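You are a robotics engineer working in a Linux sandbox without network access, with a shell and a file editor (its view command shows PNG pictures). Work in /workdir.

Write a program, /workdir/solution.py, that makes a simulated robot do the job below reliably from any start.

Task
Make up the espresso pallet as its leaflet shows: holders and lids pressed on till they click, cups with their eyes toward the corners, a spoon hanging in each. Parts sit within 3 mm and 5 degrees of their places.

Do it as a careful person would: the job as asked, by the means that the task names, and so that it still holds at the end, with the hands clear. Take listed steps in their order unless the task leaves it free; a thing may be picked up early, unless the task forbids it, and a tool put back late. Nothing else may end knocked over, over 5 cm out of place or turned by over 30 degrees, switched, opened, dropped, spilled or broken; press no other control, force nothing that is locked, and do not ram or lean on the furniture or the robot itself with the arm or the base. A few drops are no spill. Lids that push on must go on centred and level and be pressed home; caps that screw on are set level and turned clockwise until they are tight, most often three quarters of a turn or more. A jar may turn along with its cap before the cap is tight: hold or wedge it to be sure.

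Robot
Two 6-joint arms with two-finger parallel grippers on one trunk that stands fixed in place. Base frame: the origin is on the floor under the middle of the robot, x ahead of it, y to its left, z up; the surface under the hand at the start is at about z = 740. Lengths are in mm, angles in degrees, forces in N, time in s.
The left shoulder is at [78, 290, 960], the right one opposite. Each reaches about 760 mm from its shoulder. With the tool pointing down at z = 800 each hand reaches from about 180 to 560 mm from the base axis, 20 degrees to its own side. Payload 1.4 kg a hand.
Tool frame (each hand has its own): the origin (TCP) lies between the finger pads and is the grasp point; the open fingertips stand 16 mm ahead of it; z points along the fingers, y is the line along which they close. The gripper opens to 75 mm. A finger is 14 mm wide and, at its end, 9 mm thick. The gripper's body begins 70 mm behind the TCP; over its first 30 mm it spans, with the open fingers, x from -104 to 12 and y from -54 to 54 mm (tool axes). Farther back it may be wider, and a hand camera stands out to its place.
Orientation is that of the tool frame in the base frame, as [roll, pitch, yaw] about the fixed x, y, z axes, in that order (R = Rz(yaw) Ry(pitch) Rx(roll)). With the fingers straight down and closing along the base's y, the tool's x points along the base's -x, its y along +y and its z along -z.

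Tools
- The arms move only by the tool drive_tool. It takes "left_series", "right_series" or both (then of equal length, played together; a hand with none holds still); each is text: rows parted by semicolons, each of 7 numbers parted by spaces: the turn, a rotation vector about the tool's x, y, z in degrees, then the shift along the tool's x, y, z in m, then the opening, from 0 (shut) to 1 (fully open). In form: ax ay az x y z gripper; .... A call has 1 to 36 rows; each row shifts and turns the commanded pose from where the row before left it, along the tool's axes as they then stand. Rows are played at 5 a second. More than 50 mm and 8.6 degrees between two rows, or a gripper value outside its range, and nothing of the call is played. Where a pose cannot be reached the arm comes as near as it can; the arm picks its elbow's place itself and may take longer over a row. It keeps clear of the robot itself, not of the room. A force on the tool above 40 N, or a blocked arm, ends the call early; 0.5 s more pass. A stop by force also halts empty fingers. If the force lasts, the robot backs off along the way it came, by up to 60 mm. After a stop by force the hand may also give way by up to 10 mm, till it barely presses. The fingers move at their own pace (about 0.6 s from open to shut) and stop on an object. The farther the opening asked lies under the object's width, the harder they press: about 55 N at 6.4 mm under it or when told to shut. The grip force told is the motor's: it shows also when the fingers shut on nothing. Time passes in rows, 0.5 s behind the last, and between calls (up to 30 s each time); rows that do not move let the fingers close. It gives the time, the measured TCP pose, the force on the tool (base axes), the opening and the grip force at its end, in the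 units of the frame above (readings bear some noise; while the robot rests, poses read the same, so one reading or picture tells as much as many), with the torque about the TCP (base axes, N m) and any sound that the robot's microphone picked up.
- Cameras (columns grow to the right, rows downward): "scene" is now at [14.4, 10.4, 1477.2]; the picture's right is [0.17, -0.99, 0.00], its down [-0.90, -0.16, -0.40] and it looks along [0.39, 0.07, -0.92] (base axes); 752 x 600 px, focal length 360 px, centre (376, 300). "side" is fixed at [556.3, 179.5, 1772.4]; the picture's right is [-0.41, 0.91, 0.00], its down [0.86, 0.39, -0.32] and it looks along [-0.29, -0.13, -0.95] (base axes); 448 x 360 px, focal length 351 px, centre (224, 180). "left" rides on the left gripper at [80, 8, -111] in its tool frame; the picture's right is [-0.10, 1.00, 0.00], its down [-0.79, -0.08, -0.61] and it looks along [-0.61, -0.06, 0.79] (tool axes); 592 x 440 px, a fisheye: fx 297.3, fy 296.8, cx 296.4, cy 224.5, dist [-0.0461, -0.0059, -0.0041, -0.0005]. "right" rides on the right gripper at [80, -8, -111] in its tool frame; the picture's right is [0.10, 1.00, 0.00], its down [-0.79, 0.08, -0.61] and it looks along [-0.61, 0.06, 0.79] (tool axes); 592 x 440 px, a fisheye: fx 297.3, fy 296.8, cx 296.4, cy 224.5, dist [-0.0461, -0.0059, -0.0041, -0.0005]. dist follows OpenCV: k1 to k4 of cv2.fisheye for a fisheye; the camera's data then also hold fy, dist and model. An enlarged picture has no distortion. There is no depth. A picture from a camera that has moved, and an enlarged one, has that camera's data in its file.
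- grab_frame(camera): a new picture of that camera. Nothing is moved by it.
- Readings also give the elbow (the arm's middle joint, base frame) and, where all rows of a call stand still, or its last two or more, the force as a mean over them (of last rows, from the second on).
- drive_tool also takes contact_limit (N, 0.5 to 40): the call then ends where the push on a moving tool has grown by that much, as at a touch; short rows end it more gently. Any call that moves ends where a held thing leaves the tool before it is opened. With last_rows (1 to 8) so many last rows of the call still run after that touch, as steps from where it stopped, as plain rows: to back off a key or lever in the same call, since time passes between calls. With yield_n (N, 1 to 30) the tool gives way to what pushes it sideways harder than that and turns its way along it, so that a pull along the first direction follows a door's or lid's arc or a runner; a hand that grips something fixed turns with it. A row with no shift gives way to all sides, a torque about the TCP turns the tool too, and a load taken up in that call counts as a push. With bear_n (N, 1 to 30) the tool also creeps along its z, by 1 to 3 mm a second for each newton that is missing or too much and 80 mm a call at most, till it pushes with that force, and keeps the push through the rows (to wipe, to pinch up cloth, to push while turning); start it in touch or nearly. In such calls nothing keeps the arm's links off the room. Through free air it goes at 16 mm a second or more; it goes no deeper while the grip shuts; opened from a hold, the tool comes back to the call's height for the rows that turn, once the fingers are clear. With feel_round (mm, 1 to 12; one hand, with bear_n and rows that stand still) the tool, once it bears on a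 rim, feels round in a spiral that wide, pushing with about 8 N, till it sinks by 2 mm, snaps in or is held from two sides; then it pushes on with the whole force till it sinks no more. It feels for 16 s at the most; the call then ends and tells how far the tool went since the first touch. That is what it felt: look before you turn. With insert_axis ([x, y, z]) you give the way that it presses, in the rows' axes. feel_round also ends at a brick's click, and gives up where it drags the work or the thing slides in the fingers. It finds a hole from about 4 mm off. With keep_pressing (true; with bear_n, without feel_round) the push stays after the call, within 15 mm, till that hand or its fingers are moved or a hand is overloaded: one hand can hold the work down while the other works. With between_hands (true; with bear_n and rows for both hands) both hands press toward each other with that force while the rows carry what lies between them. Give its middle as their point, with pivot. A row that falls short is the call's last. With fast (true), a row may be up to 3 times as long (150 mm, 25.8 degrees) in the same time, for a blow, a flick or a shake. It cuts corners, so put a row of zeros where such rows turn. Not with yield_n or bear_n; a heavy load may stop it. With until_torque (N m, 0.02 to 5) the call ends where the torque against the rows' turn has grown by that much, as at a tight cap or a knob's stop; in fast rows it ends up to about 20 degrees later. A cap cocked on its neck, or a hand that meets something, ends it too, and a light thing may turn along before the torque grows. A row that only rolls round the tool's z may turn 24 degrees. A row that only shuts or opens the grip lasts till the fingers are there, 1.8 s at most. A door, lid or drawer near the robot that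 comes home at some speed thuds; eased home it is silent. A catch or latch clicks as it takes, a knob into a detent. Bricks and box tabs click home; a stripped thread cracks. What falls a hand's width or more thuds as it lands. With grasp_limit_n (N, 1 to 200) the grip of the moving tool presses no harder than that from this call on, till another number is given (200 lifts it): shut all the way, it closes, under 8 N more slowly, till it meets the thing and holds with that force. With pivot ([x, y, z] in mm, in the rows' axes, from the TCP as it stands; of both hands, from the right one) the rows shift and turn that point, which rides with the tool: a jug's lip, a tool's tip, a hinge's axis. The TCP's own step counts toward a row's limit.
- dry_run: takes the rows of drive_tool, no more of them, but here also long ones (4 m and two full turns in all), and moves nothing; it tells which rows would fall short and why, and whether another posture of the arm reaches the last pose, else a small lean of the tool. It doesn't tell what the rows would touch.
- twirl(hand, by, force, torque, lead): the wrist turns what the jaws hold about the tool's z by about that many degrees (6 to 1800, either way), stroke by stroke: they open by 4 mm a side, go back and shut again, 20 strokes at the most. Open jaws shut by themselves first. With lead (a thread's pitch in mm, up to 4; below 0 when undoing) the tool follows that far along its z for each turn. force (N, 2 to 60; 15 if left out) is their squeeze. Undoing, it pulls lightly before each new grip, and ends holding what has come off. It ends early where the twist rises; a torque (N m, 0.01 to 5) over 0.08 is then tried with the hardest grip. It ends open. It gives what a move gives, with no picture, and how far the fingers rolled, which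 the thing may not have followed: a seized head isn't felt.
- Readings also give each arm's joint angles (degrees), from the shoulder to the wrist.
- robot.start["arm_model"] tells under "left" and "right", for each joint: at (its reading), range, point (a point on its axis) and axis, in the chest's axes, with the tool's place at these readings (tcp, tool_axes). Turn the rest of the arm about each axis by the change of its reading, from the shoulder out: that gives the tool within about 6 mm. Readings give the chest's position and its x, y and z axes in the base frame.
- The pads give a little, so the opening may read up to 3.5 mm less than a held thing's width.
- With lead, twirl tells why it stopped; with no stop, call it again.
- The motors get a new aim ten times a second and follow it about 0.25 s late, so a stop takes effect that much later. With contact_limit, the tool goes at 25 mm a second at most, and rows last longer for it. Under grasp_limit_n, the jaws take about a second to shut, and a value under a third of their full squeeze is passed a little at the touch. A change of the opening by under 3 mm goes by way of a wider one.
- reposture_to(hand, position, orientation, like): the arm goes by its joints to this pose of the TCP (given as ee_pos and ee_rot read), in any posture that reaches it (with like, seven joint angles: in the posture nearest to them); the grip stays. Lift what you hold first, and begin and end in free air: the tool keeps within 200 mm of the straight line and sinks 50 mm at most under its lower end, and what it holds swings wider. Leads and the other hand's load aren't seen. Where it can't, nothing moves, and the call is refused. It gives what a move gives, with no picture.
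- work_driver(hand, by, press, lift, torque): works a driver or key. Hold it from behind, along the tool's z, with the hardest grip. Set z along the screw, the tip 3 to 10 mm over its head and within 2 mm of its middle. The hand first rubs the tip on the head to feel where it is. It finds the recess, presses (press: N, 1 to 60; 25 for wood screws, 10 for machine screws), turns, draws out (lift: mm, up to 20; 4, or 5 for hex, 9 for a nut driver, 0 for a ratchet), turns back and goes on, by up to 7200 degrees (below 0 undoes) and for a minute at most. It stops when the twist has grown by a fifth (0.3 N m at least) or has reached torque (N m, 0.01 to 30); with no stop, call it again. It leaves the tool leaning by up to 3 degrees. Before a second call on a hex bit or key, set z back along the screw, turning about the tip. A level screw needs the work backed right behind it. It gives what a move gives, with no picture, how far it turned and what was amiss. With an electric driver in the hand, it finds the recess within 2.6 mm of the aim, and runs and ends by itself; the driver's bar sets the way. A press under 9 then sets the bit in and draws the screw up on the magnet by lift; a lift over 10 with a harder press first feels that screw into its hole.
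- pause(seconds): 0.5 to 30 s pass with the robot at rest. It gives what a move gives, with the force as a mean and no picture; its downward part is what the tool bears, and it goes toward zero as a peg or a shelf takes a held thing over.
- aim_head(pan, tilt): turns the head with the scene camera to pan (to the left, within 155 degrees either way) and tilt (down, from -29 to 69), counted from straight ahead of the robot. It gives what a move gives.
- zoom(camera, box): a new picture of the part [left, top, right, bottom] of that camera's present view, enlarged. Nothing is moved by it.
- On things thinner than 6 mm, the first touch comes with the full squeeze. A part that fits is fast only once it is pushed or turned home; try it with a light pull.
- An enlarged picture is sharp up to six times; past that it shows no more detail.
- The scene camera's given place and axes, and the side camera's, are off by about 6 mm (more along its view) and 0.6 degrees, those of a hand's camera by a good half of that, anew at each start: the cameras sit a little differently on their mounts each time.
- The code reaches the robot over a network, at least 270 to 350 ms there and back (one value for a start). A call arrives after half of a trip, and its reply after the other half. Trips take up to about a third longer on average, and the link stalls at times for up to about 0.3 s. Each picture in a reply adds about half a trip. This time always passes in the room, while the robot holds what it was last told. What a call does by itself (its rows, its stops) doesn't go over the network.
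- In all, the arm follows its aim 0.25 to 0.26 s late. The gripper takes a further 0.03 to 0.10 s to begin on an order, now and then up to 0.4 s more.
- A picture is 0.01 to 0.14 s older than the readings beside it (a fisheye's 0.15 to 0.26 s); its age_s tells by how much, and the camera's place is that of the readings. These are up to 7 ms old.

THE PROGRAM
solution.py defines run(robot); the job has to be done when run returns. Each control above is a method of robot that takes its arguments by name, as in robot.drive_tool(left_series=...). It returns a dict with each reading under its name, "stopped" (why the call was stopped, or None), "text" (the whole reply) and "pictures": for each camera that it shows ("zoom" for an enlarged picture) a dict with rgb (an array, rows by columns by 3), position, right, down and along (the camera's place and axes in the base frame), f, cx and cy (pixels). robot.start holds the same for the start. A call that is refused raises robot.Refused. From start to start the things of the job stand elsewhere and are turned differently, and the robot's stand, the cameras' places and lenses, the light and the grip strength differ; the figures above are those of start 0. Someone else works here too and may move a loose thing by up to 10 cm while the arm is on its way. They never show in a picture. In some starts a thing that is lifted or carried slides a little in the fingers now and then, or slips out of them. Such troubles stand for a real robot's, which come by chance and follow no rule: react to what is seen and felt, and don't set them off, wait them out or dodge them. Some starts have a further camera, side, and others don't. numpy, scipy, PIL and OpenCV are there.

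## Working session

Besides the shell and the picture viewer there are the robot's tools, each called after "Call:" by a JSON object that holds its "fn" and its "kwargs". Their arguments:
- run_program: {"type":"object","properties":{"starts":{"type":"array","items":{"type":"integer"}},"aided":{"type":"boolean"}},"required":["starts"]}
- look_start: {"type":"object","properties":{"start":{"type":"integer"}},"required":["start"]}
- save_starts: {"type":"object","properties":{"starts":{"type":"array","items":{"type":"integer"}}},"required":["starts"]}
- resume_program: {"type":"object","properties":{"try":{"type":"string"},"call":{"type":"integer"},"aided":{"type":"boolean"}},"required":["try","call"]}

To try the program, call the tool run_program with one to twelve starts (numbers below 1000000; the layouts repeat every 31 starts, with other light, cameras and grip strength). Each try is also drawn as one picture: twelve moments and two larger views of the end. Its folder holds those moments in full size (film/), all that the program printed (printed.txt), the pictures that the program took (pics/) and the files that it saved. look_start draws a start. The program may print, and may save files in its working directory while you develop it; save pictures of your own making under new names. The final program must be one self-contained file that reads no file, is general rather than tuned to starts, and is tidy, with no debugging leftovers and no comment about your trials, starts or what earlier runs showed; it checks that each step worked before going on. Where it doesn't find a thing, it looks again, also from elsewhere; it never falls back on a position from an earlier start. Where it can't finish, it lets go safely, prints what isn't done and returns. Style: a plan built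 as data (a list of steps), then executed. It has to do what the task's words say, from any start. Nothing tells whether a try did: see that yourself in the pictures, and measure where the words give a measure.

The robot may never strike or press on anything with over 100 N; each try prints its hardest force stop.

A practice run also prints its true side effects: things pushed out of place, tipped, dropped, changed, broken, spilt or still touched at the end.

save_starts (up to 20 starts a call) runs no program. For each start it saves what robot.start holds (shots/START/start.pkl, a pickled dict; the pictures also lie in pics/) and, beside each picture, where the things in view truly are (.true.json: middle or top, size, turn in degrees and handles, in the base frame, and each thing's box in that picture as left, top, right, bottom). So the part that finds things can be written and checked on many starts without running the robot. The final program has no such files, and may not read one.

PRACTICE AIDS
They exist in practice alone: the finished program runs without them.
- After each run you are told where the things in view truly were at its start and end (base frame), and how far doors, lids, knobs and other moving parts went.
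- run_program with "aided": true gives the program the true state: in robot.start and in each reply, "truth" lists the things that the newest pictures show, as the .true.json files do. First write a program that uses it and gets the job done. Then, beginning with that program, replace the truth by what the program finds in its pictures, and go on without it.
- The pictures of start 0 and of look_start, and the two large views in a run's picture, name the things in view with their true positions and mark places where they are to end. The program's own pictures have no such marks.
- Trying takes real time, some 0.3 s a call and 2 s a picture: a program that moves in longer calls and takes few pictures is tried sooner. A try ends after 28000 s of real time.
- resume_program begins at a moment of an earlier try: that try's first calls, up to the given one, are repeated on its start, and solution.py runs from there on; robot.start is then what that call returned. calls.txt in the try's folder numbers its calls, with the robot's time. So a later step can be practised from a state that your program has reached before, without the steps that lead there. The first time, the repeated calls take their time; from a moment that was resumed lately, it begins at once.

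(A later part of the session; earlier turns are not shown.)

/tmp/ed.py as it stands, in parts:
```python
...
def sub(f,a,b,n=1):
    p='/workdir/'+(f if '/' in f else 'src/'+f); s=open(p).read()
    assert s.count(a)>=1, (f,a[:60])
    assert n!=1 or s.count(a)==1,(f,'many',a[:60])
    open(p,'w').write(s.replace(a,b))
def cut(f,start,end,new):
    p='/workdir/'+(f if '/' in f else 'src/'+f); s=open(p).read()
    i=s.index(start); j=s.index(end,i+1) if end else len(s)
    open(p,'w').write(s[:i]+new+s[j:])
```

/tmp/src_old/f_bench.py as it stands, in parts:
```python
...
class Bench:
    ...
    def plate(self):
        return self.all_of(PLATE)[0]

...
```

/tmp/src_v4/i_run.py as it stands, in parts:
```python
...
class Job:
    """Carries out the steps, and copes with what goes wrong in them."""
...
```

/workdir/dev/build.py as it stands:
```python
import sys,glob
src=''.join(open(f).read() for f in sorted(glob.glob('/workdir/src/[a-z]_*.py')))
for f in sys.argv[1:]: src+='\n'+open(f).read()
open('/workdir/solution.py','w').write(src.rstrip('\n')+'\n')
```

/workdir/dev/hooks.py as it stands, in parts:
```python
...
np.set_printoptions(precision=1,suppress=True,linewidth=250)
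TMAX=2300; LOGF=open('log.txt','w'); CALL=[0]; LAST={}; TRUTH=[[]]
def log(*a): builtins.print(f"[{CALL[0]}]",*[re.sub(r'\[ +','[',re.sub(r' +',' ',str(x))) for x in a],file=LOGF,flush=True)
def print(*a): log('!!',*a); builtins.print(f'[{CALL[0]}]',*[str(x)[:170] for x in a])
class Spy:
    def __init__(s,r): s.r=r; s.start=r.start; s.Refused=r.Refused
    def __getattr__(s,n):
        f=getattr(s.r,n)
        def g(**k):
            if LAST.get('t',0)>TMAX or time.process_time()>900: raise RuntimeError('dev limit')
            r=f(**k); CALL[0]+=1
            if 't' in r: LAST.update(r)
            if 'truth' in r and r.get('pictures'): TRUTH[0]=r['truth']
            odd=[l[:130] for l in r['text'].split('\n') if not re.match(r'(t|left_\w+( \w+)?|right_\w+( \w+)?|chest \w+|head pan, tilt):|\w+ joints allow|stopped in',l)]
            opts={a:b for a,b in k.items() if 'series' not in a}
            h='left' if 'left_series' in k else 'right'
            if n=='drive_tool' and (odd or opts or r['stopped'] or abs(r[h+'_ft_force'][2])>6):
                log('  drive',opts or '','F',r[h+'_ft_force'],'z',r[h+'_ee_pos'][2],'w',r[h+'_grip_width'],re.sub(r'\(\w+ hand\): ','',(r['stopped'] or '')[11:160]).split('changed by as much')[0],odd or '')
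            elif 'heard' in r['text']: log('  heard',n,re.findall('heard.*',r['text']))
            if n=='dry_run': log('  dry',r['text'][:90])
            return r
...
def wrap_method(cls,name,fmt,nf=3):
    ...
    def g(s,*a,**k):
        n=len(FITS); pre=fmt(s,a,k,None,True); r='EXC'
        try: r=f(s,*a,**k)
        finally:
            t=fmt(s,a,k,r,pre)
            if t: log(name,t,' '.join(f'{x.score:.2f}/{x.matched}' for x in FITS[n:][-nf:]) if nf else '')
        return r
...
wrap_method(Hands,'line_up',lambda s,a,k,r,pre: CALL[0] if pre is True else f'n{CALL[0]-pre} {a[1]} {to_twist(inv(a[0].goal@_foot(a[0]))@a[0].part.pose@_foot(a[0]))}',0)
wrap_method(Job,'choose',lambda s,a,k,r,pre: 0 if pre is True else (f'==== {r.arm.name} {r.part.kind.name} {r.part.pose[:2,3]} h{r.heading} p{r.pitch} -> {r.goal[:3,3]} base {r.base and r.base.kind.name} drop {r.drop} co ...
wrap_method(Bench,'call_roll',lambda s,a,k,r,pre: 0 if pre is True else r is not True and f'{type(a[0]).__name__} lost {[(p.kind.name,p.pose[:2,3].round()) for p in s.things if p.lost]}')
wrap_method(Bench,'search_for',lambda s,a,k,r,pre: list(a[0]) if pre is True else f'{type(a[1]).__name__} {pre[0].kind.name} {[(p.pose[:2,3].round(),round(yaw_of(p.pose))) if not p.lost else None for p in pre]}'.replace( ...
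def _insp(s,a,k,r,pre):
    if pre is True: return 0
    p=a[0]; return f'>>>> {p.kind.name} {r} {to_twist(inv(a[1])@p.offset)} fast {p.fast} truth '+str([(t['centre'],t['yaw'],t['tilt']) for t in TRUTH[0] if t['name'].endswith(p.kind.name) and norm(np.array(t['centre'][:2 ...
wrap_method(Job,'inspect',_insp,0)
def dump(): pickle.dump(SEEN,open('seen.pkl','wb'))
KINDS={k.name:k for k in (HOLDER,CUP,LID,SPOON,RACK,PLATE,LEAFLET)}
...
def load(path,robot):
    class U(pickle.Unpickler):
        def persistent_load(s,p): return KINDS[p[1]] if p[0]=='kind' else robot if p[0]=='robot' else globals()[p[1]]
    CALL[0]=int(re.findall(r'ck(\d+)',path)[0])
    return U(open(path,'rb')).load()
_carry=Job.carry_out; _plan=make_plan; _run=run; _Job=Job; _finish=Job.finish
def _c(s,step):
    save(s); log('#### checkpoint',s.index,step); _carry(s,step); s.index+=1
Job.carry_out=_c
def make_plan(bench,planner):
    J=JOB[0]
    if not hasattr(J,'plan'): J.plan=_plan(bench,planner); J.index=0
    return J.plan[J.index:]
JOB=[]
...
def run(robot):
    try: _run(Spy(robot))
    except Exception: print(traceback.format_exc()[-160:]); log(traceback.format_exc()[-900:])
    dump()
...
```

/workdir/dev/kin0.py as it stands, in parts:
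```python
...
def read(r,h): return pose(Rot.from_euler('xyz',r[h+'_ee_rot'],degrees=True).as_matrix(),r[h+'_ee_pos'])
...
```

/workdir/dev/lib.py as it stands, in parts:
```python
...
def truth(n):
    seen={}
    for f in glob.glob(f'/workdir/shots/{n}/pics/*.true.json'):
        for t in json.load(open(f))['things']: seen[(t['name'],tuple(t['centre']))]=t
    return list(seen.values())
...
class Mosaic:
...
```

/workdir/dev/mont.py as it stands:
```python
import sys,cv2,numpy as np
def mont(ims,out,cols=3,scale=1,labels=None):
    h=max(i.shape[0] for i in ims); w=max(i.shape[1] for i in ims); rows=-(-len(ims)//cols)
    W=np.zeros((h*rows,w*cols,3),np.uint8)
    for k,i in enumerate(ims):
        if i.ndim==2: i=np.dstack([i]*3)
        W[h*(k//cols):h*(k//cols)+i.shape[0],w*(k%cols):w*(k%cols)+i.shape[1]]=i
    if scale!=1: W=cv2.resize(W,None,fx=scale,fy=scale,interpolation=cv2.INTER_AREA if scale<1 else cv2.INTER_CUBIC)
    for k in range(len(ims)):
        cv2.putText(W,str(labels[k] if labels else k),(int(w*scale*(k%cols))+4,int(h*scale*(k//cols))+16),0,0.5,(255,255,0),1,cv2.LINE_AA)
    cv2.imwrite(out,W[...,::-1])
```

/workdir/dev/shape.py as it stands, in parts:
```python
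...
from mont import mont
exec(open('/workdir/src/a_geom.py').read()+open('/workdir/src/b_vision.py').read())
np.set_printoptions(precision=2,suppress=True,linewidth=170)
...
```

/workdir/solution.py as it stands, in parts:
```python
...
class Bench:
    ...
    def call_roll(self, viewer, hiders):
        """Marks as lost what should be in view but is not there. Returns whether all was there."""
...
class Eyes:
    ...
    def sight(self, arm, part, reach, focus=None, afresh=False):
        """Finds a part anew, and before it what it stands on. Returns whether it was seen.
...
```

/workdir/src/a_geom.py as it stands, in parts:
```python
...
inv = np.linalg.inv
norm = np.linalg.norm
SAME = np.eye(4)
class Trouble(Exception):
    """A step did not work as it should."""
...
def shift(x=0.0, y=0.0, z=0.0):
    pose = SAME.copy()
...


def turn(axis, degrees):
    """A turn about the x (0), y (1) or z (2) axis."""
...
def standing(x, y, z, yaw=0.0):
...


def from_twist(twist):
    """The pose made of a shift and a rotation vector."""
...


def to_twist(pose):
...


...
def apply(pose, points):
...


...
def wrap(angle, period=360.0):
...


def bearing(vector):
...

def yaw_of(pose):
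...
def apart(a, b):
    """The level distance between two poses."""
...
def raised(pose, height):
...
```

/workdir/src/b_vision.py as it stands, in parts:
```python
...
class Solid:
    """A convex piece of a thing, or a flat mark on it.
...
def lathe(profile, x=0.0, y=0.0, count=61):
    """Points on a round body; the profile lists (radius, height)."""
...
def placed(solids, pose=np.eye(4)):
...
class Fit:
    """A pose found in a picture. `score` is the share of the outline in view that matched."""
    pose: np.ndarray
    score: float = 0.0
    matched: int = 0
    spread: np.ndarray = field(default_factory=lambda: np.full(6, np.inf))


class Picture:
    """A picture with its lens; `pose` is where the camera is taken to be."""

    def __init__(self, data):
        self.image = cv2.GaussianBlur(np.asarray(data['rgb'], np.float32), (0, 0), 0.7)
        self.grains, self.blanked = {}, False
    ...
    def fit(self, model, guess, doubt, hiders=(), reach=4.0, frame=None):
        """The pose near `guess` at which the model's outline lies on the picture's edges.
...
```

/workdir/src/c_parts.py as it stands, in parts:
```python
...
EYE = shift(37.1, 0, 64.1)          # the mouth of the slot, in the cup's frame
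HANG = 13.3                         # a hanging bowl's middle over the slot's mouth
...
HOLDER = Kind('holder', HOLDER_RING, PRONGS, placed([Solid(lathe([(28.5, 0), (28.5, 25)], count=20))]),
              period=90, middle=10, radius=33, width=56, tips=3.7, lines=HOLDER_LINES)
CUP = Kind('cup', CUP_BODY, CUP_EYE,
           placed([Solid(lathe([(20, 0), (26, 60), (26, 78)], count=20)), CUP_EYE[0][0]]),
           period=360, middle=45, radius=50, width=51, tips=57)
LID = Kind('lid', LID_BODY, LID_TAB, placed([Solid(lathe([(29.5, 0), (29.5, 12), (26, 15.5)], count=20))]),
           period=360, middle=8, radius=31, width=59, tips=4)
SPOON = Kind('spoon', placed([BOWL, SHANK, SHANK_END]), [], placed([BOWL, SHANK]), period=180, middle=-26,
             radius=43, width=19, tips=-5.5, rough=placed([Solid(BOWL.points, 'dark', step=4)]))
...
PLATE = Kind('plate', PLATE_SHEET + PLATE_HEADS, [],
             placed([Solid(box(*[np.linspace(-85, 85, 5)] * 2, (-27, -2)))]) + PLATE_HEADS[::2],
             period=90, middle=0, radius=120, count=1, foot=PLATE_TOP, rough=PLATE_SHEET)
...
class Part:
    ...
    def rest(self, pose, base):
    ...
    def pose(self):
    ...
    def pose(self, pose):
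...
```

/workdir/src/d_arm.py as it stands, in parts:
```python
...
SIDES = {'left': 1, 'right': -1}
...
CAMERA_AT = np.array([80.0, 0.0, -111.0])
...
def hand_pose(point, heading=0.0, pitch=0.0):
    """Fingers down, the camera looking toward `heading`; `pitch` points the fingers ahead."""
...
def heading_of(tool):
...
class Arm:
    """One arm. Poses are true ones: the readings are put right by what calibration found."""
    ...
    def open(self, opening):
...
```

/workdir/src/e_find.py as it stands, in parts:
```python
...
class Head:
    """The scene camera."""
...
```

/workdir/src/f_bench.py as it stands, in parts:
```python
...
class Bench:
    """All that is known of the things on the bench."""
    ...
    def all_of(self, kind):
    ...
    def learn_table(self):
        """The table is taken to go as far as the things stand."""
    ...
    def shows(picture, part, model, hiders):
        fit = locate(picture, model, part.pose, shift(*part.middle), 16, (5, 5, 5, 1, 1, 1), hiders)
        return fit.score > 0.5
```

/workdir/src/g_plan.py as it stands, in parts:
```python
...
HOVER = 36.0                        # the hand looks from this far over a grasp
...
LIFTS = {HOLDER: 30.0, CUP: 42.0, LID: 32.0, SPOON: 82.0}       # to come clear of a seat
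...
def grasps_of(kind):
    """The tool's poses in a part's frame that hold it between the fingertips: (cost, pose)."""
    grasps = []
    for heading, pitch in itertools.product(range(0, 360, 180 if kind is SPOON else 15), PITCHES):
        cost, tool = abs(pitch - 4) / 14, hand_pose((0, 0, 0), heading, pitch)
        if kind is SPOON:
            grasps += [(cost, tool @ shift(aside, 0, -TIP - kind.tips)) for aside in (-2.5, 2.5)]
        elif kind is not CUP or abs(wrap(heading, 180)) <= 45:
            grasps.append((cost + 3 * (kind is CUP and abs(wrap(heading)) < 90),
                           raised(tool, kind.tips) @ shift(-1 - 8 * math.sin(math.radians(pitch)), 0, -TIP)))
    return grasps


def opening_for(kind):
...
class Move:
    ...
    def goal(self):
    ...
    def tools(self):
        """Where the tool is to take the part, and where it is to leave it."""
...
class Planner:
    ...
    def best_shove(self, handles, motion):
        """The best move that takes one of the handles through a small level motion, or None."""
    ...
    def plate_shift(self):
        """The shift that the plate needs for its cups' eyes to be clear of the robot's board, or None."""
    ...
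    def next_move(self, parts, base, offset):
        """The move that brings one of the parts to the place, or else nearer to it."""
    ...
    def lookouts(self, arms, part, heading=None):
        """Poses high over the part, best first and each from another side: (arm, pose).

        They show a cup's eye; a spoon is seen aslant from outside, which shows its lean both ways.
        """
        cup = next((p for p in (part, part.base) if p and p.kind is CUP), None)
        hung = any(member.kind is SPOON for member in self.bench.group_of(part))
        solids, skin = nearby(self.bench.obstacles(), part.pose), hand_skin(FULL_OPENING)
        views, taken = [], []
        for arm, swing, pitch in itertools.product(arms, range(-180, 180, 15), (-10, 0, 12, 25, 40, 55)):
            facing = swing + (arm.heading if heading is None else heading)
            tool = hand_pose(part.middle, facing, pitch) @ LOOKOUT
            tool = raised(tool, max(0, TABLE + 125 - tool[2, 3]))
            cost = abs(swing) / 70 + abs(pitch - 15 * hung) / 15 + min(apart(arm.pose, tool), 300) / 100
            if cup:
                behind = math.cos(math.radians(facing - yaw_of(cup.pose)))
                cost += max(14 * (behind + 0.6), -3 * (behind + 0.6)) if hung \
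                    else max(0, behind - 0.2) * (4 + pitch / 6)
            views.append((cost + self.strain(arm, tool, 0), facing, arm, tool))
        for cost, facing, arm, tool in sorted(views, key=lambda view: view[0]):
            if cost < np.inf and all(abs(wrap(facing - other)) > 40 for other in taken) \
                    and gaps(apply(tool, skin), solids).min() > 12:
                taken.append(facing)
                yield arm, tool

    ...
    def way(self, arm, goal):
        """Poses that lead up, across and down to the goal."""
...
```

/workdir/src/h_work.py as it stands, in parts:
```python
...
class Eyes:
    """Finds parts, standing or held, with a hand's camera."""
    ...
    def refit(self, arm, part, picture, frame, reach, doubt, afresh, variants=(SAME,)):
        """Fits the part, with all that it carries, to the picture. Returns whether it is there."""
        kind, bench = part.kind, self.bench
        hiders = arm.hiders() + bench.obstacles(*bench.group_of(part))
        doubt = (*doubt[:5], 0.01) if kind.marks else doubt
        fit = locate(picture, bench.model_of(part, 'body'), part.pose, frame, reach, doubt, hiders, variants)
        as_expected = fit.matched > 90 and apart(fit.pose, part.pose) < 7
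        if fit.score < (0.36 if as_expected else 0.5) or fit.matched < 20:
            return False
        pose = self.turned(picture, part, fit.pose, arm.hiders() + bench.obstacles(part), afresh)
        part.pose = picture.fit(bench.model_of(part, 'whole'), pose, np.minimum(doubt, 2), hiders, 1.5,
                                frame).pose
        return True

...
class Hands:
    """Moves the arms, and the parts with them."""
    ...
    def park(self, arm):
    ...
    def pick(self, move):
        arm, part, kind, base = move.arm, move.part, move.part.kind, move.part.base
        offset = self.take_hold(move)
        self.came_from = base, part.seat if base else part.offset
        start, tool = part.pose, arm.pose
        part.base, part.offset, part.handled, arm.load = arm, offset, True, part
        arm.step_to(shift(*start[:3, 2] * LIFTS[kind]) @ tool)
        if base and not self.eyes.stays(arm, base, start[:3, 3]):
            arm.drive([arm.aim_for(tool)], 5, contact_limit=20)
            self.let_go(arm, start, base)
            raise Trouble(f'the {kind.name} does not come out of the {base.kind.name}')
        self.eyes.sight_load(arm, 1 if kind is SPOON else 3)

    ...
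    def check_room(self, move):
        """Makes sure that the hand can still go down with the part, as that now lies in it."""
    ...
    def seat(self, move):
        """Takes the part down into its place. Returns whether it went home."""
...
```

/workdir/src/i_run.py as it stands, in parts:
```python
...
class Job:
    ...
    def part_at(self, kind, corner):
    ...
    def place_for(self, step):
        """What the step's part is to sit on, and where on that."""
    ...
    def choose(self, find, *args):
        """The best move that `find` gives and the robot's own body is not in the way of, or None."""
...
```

```bash
cd /workdir && python3 - <<'E'
exec(open('/tmp/ed.py').read())
sub('g_plan.py','abs(pitch - 15 * hung)','abs(pitch - 25 * hung)')
sub('h_work.py','''        as_expected = fit.matched > 90 and apart(fit.pose, part.pose) < 7
        if fit.score < (0.36 if as_expected else 0.5) or fit.matched < 20:
''','''        if not fit.confirms(part.pose):
''')
sub('f_bench.py','''        return fit.score > 0.5
''','''        return fit.confirms(part.pose)
''')
sub('b_vision.py','''np.full(6, np.inf))

''','''np.full(6, np.inf))

    def confirms(self, expected):
        """Whether the thing is there; a long outline just where it was expected may match less well."""
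        least = 0.36 if self.matched > 90 and apart(self.pose, expected) < 7 else 0.5
        return self.score > least and self.matched >= 16

''')
cut('dev/hooks.py',"wrap_method(Job,'choose'","wrap_method(Bench,'call_roll'",'''def hp(g): return f"h{wrap(heading_of(g)):.0f} p{math.degrees(math.asin(g[2,0])):.0f}"
wrap_method(Job,'choose',lambda s,a,k,r,pre: 0 if pre is True else (f'==== {a[0].__name__[5:]} {r.arm.name} {r.part.kind.name} {r.part.pose[:2,3]} {hp(r.grasp)} -> {r.goal[:3,3]} H{wrap(heading_of(r.tools()[1])-yaw_of(r.base.pose if r.base else SAME)):.0f} base {r.base and r.base.kind.name} drop {r.drop} cost {r.cost:.1f} t{LAST.get("t")} cpu{time.process_time():.0f}' if r and r!='EXC' else '==== None'),0)
wrap_method(Hands,'shove',lambda s,a,k,r,pre: 0 if pre is True else f'{to_twist(a[1])[5]:.1f} fast {a[0].part.fast}',0)
_bed=Hands.bed
def _b(m):
    _bed(m); log('bed',to_twist(inv(m.goal)@m.part.pose),'w',m.arm.width,'F',m.arm.push)
Hands.bed=staticmethod(_b)
''')
cut('dev/hooks.py',"def _insp(","def dump",'''def tru(p): return [(t['centre'],t['yaw'],t['tilt']) for t in TRUTH[0] if t['name'].endswith(p.kind.name) and norm(np.array(t['centre'][:2])-p.pose[:2,3])<40]
def _insp(s,a,k,r,pre):
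    if pre is True: return 0
    p=a[0]; v=apply(inv(p.pose if p.kind is CUP or not p.base else p.base.pose@EYE),min(s.arms,key=lambda x:apart(x.pose,p.pose)).lens.pose[:3,3])
    return f'>>>> {p.kind.name} {r or ""} {to_twist(inv(p.seat)@p.offset)} az{bearing(v):.0f} {"" if p.marks_seen or p.kind is not CUP else "NOMARKS"} fast {p.fast} truth {tru(p)} {[t["yaw"] for t in TRUTH[0] if "plate" in t["name"]]}'
wrap_method(Job,'survey',_insp,1)
wrap_method(Job,'inspect',lambda s,a,k,r,pre: 0 if pre is True else r and r!='is not in place' and f'>>>> FAULT {a[0]} {r}',0)
''')
sub('dev/hooks.py',"_carry(s,step); s.index+=1","r=_carry(s,step); s.index+=1; return r")
sub('dev/hooks.py',"TMAX=2300","TMAX=3000")
sub('dev/hooks.py',"time.process_time()>900","time.process_time()>1100")
E
cat > dev/t_plan.py <<'E'
exec(open('/workdir/dev/lib.py').read())
def hp(g): return f"{wrap(heading_of(g)):.0f}/{math.degrees(math.asin(g[2,0])):.0f}"
def az(p,v): return bearing(apply(inv(p.pose if p.kind is CUP else p.base.pose),apply(v,CAMERA_AT))-[37,0,0])
for n in map(int,sys.argv[1:]):
    F=Mosaic(n); J=Job(F); B=J.bench; Pn=J.planner; L=pickle.load(open(f'/workdir/mosaic/{n}.pkl','rb'))
    t=[t for t in truth(n) if 'plate' in t['name']][0]['centre']; d=shift(*(np.array(t[:2])-L[0][1][:2,3]))
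    for nm,p in L:
        if nm!='spoon': next(q for q in B.things if q.lost and q.kind.name==nm).rest(d@p,None)
    B.learn_table()
    for a in J.arms: a.read=hand_pose((260,470*a.side,1000),20*a.side); a.reaches=lambda t:True
    t0=time.process_time(); plan=make_plan(B,Pn); out=f'{n}'; last=None
    for k,st in enumerate(plan[:26]):
        kind=st.kind
        if kind is PLATE:
            mo=Pn.plate_shift()
            if mo is not None:
                m=Pn.best_shove([p for p in B.parts if p.base is B.plate],mo); out+=f' SLIDE {mo[:2,3].round()} {m and (m.arm.name,hp(m.grasp),round(m.cost))}'; B.plate.pose=mo@B.plate.pose
            continue
        if kind is not last and k<19: out+=f' {time.process_time()-t0:.0f}s\n  {kind.name if k<18 else "check"}:'; t0=time.process_time(); last=kind
        if k>=18:
            p=J.part_at(kind,st.corner)
            if kind is CUP: m=Pn.best_shove([J.part_at(LID,st.corner)],SAME); out+=f' [tw {m and round(m.cost)}'
            else:
                m=Pn.next_move([p],*J.place_for(st)); out+=f' re {m.arm.name[0]}{hp(inv(p.base.pose)@m.tools()[1])}/{m.drop}({m.cost:.0f})' if m else ' re NONE'
                out+=' az '+','.join(f'{a.name[0]}{az(p,v):.0f}/{hp(v).split("/")[1]}' for a,v in itertools.islice(Pn.lookouts(J.arms,p),2))+']'
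            continue
        for _ in range(3):
            if J.part_at(kind,st.corner): J.part_at(kind,st.corner).wanted=True; out+=';'; break
            base,off=J.place_for(st); m=J.choose(Pn.next_move,[p for p in B.all_of(kind) if not p.wanted],base,off)
            if not m: out+=' NONE'; break
            a=m.arm; out+=f' {a.name[0]}{hp(m.grasp)}'+(f'/{m.drop}' if m.drop>0 else '')+f'({m.cost:.0f})'
            try:
                a.opening=a.width=opening_for(kind); T=raised(m.part.pose@m.grasp,HOVER); v=next(Pn.lookouts([a],m.part,heading_of(T)),None)
                if v is None: out+='!V'
                else: Pn.way(a,v[1]); a.read=v[1]
                Pn.way(a,T); a.read=raised(m.part.pose@m.grasp,LIFTS[kind]); m.part.rest(raised(m.part.pose,LIFTS[kind]),a); a.load=m.part; a.opening=a.width=kind.width
                T=raised(m.goal,LIFTS[kind])@m.grasp; Pn.way(a,T); a.read=T; J.hands.check_room(m)
            except Trouble as e: out+='!'+str(e)[:12]
            a.load=None; m.part.rest(m.goal,m.base)
            if m.base and next(Pn.lookouts(J.arms,m.part),None) is None: out+='!v'
    print(out,f'{time.process_time()-t0:.0f}s',flush=True)
E
export OMP_NUM_THREADS=1 OPENBLAS_NUM_THREADS=1; (timeout 400 python3 dev/t_plan.py 0 1 2 3 4 5 > /tmp/p1.txt 2>&1 & timeout 400 python3 dev/t_plan.py 6 7 8 9 10 11 > /tmp/p2.txt 2>&1; wait); cat /tmp/p1.txt /tmp/p2.txt
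```

```text
0 2s
  holder: r45/-8(2); SLIDE [40.  0.] ('left', '-60/-8', 2); r45/-8(3); r-30/8(4); r-15/16(4); 7s
  cup: l150/-8(2); l150/0(3); l165/8(4); l-15/0(6); 5s
  lid: l120/-8(3); l45/-8(3); l-45/-8(3); l-60/-8(3); 8s
  spoon: r0/-8(7); r0/-16(5); r0/-24(7); r0/-16(6); 5s
  check: [tw 2 re l-180/-16/-2(5) az l-45/-25,l45/-25] [tw 2 re r-180/-16/-2(5) az r45/-25,l-45/-25] [tw 2 re l0/-0/-2(6) az l45/-25,l0/-12] [tw 2 re l0/-16/-2(7) az r-45/-25,r0/-12] 6s
1 1s
  holder: l-75/-8(3);; l-135/-8(3); r-30/-16(4); r45/-45(5); 6s
  cup: l150/-8(2); l-165/-8(2); l135/8(6); l-150/-8(3); 4s
  lid: l165/-16(4); l-150/-16(4); l-15/-31(4); l105/-38(5) l-165/0(4); 9s
  spoon: l0/-53/29(17); r0/-16(5) l0/-16(6); r0/-45/15(14); r0/-16(5); 5s
  check: [tw 3 re l0/-24/-2(8) az r-45/-25,r30/10] [tw 2 re l-180/-16/-2(5) az l45/-25,l-0/-25] [tw 3 re l0/-16/-2(8) az l60/-25,l15/10] [tw 2 re r-180/-16/-2(5) az r45/-25,r0/-25] 3s
2 1s
  holder: l-90/-8(3);; r45/-24(4); r45/-24(4); r45/-8(3); 6s
  cup: l150/-8(2); l-150/-8(2); l15/-8(6); l-150/-8(3); 5s
  lid: l60/-16(3); l-90/-16(4); l90/-38(6); l-150/-24(5); 8s
  spoon: l0/-49/22(15); l0/-53(10); r0/-45/15(15); r0/-31(7); 4s
  check: [tw 3 re l0/-24/-2(8) az r-60/-25,l75/10] [tw 2 re l-180/-16/-2(5) az l45/-25,l-0/-25] [tw 2 re l0/-16/-2(8) az l45/-25,l-0/10] [tw 2 re r-180/-16/-2(5) az r45/-25,r0/-25] 3s
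3 1s
  holder: r-30/-8(3);; l-30/-8(3); r75/0(3); l15/8(3); 6s
  cup: l-180/-8(2); l150/-8(2); l-135/0(3); l15/-8(5); 5s
  lid: l135/-8(3); l120/-8(3); l-105/-8(3); l45/-8(3); 7s
  spoon: l0/-38/8(13); r0/-38/8(13); r0/-38/8(14); r0/-16(5); 6s
  check: [tw 2 re l0/-8/-2(6) az r-45/-25,r30/10] [tw 2 re l0/-8/-2(6) az l45/-25,l-0/10] [tw 2 re l-180/-16/-2(5) az l45/-25,l-45/-25] [tw 2 re r-180/-16/-2(5) az r45/-25,r0/-25] 4s
4 1s
  holder: l-45/-8(3);; l-30/-8(3); r-30/-16(3); r60/-31(4); 7s
  cup: l-150/-8(2); l150/-8(2); l-150/-8(3); l135/8(5); 6s
  lid: l-180/-16(3); l45/-16(4); l-105/-16(4); l30/-24(5); 7s
  spoon: l0/-45/15(15); l0/-53/29(17); r0/-38(7) l0/-16(6); r0/-38(8); 6s
  check: [tw 2 re l0/-16/-2(7) az l60/-25,l15/0] [tw 3 re l0/-16/-2(7) az r-45/-40,r-90/-40] [tw 2 re l-180/-16/-2(5) az l45/-25,l0/-25] [tw 2 re l0/0/-2(6) az r45/-25,r-0/-25] 3s
5 2s
  holder: r-15/-16(3);; r-105/0(3); l-75/0(3); r90/8(3); 6s
  cup: l165/-8(3); l-150/-16(3); r165/-45(5); l15/-38(8); 3s
  lid: r-120/-8(3); r-60/-31(4); r45/-49(7); l-135/-49(7) l-45/-24(4); 10s
  spoon: r0/-38/8(13); r0/-38/8(13); r0/-16(5); r0/-16(5); 6s
  check: [tw 3 re l-180/-16/-2(6) az l45/-25,l0/-25] [tw 3 re r0/-38/8(15) az l90/-40,r-90/-40] [tw 3 re r-180/-16/-2(6) az r-45/-25,r-0/-25] [tw 3 re r-180/-16/-2(6) az r45/-25,r0/-25] 4s
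6 1s
  holder: l-90/-8(2);; r45/-16(3); l15/0(3); r60/-8(3); 8s
  cup: l150/-8(2); l150/-8(2); l15/-8(6); l-150/-8(3); 4s
  lid: l30/-8(3); l-165/-16(3); l75/-24(4); l30/-45(6) l-45/-8(3); 9s
  spoon: l0/-38/8(14); r0/-45/15(14); l0/-45(9); r0/-24(6); 5s
  check: [tw 3 re l0/-16/-2(7) az r-45/-25,r30/10] [tw 2 re l0/-8/-2(7) az l45/-25,l-0/10] [tw 2 re l-180/-16/-2(5) az l45/-25,l-0/-25] [tw 2 re r-180/-16/-2(5) az r45/-25,r0/-25] 4s
7 1s
  holder: l-120/-8(3);; r-30/-8(3); r60/0(3); r15/0(3); 6s
  cup: l-180/0(2); l150/0(2); l0/-8(5); l-150/0(2); 4s
  lid: l45/-8(3); l-150/0(3); l45/-8(3); l-120/-8(3); 6s
  spoon: l0/-38/8(13); r0/-16(5) l0/-8(6); r0/-38/8(13); r0/-16(5); 6s
  check: [tw 2 re l0/-8/-2(6) az r-45/-25,r30/10] [tw 2 re l-180/-16/-2(5) az l45/-25,l-45/-25] [tw 2 re l0/-8/-2(6) az l45/-25,l-0/10] [tw 2 re r-180/-16/-2(5) az r45/-25,r0/-25] 4s
8 1s
  holder: r30/0(3);; l-45/-24(4); r-45/0(3); r-15/-16(3); 6s
  cup: l165/-8(2); l150/-8(3); l-150/-8(3); l15/-8(6); 5s
  lid: l135/0(3); l60/-8(4); r15/-31(5); l165/-24(4) r-165/0(4); 12s
  spoon: l0/-38/8(13); l0/-45(9); r0/-38/8(13); r0/-16(5); 4s
  check: [tw 3 re l0/-24/-2(8) az r-45/-25,r15/10] [tw 2 re l-180/-16/-2(5) az l45/-25,l-45/-25] [tw 3 re l0/-16/-2(8) az l45/-25,l0/10] [tw 2 re r-180/-16/-2(5) az r45/-25,r-45/-25] 3s
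9 2s
  holder: l-15/-8(2);; r45/-8(2); r0/-8(3); r0/0(3); 7s
  cup: l150/-8(2); l150/-8(2); l0/-8(5); l-150/0(2); 5s
  lid: l30/-8(3); l135/-8(3); l45/-8(3); l-45/-8(3); 8s
  spoon: l0/-24(10); r0/-24(9); r0/-16(6); r0/-16(5); 4s
  check: [tw 2 re l0/-8/-2(6) az l45/-25,l-0/0] [tw 2 re l-180/-16/-2(5) az l45/-25,l-45/-25] [tw 2 re l0/-8/-2(6) az r-45/-25,r0/-25] [tw 2 re r-180/-16/-2(5) az r45/-25,r0/-25] 4s
10 1s
  holder: l-90/-8(3);; r30/-8(3); r30/-8(3); r-75/-8(3); 5s
  cup: l150/-8(2); l-165/-8(2); l15/-8(6); l-15/-8(6); 5s
  lid: r90/0(3); l-105/-24(4); l90/-24(5); l-105/-38(5); 6s
  spoon: r0/-31(7) l-180/-24(9); r0/-38/8(14); r0/-45/15(14); r0/-45(9); 6s
  check: [tw 3 re l0/-24/-2(8) az r-45/-25,r15/10] [tw 2 re l-180/-16/-2(5) az l45/-25,l-45/-25] [tw 3 re l0/-16/-2(8) az l45/-25,l0/10] [tw 2 re r-180/-16/-2(5) az r45/-25,r-0/-25] 5s
11 1s
  holder: l-105/-8(3);; l-90/-24(4); r30/-8(3); r60/-16(4); 6s
  cup: l-180/-8(2); l150/-8(3); l-30/-8(6); l15/-16(6); 4s
  lid: l-120/-8(3); l0/-38(7); l-30/-31(4); r90/-45(6); 6s
  spoon: r0/-24(6) l-180/-24(9); r0/-24(6) l0/-16(6); r0/-45/15(14); r0/-24(6); 6s
  check: [tw 3 re l0/-24/-2(8) az r-45/-40,r-90/-25] [tw 2 re l-180/-16/-2(5) az l45/-25,l0/-25] [tw 3 re l0/-16/-2(8) az l45/-25,l0/10] [tw 2 re r180/-16/-2(5) az r-45/-25,r45/-25] 4s
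```

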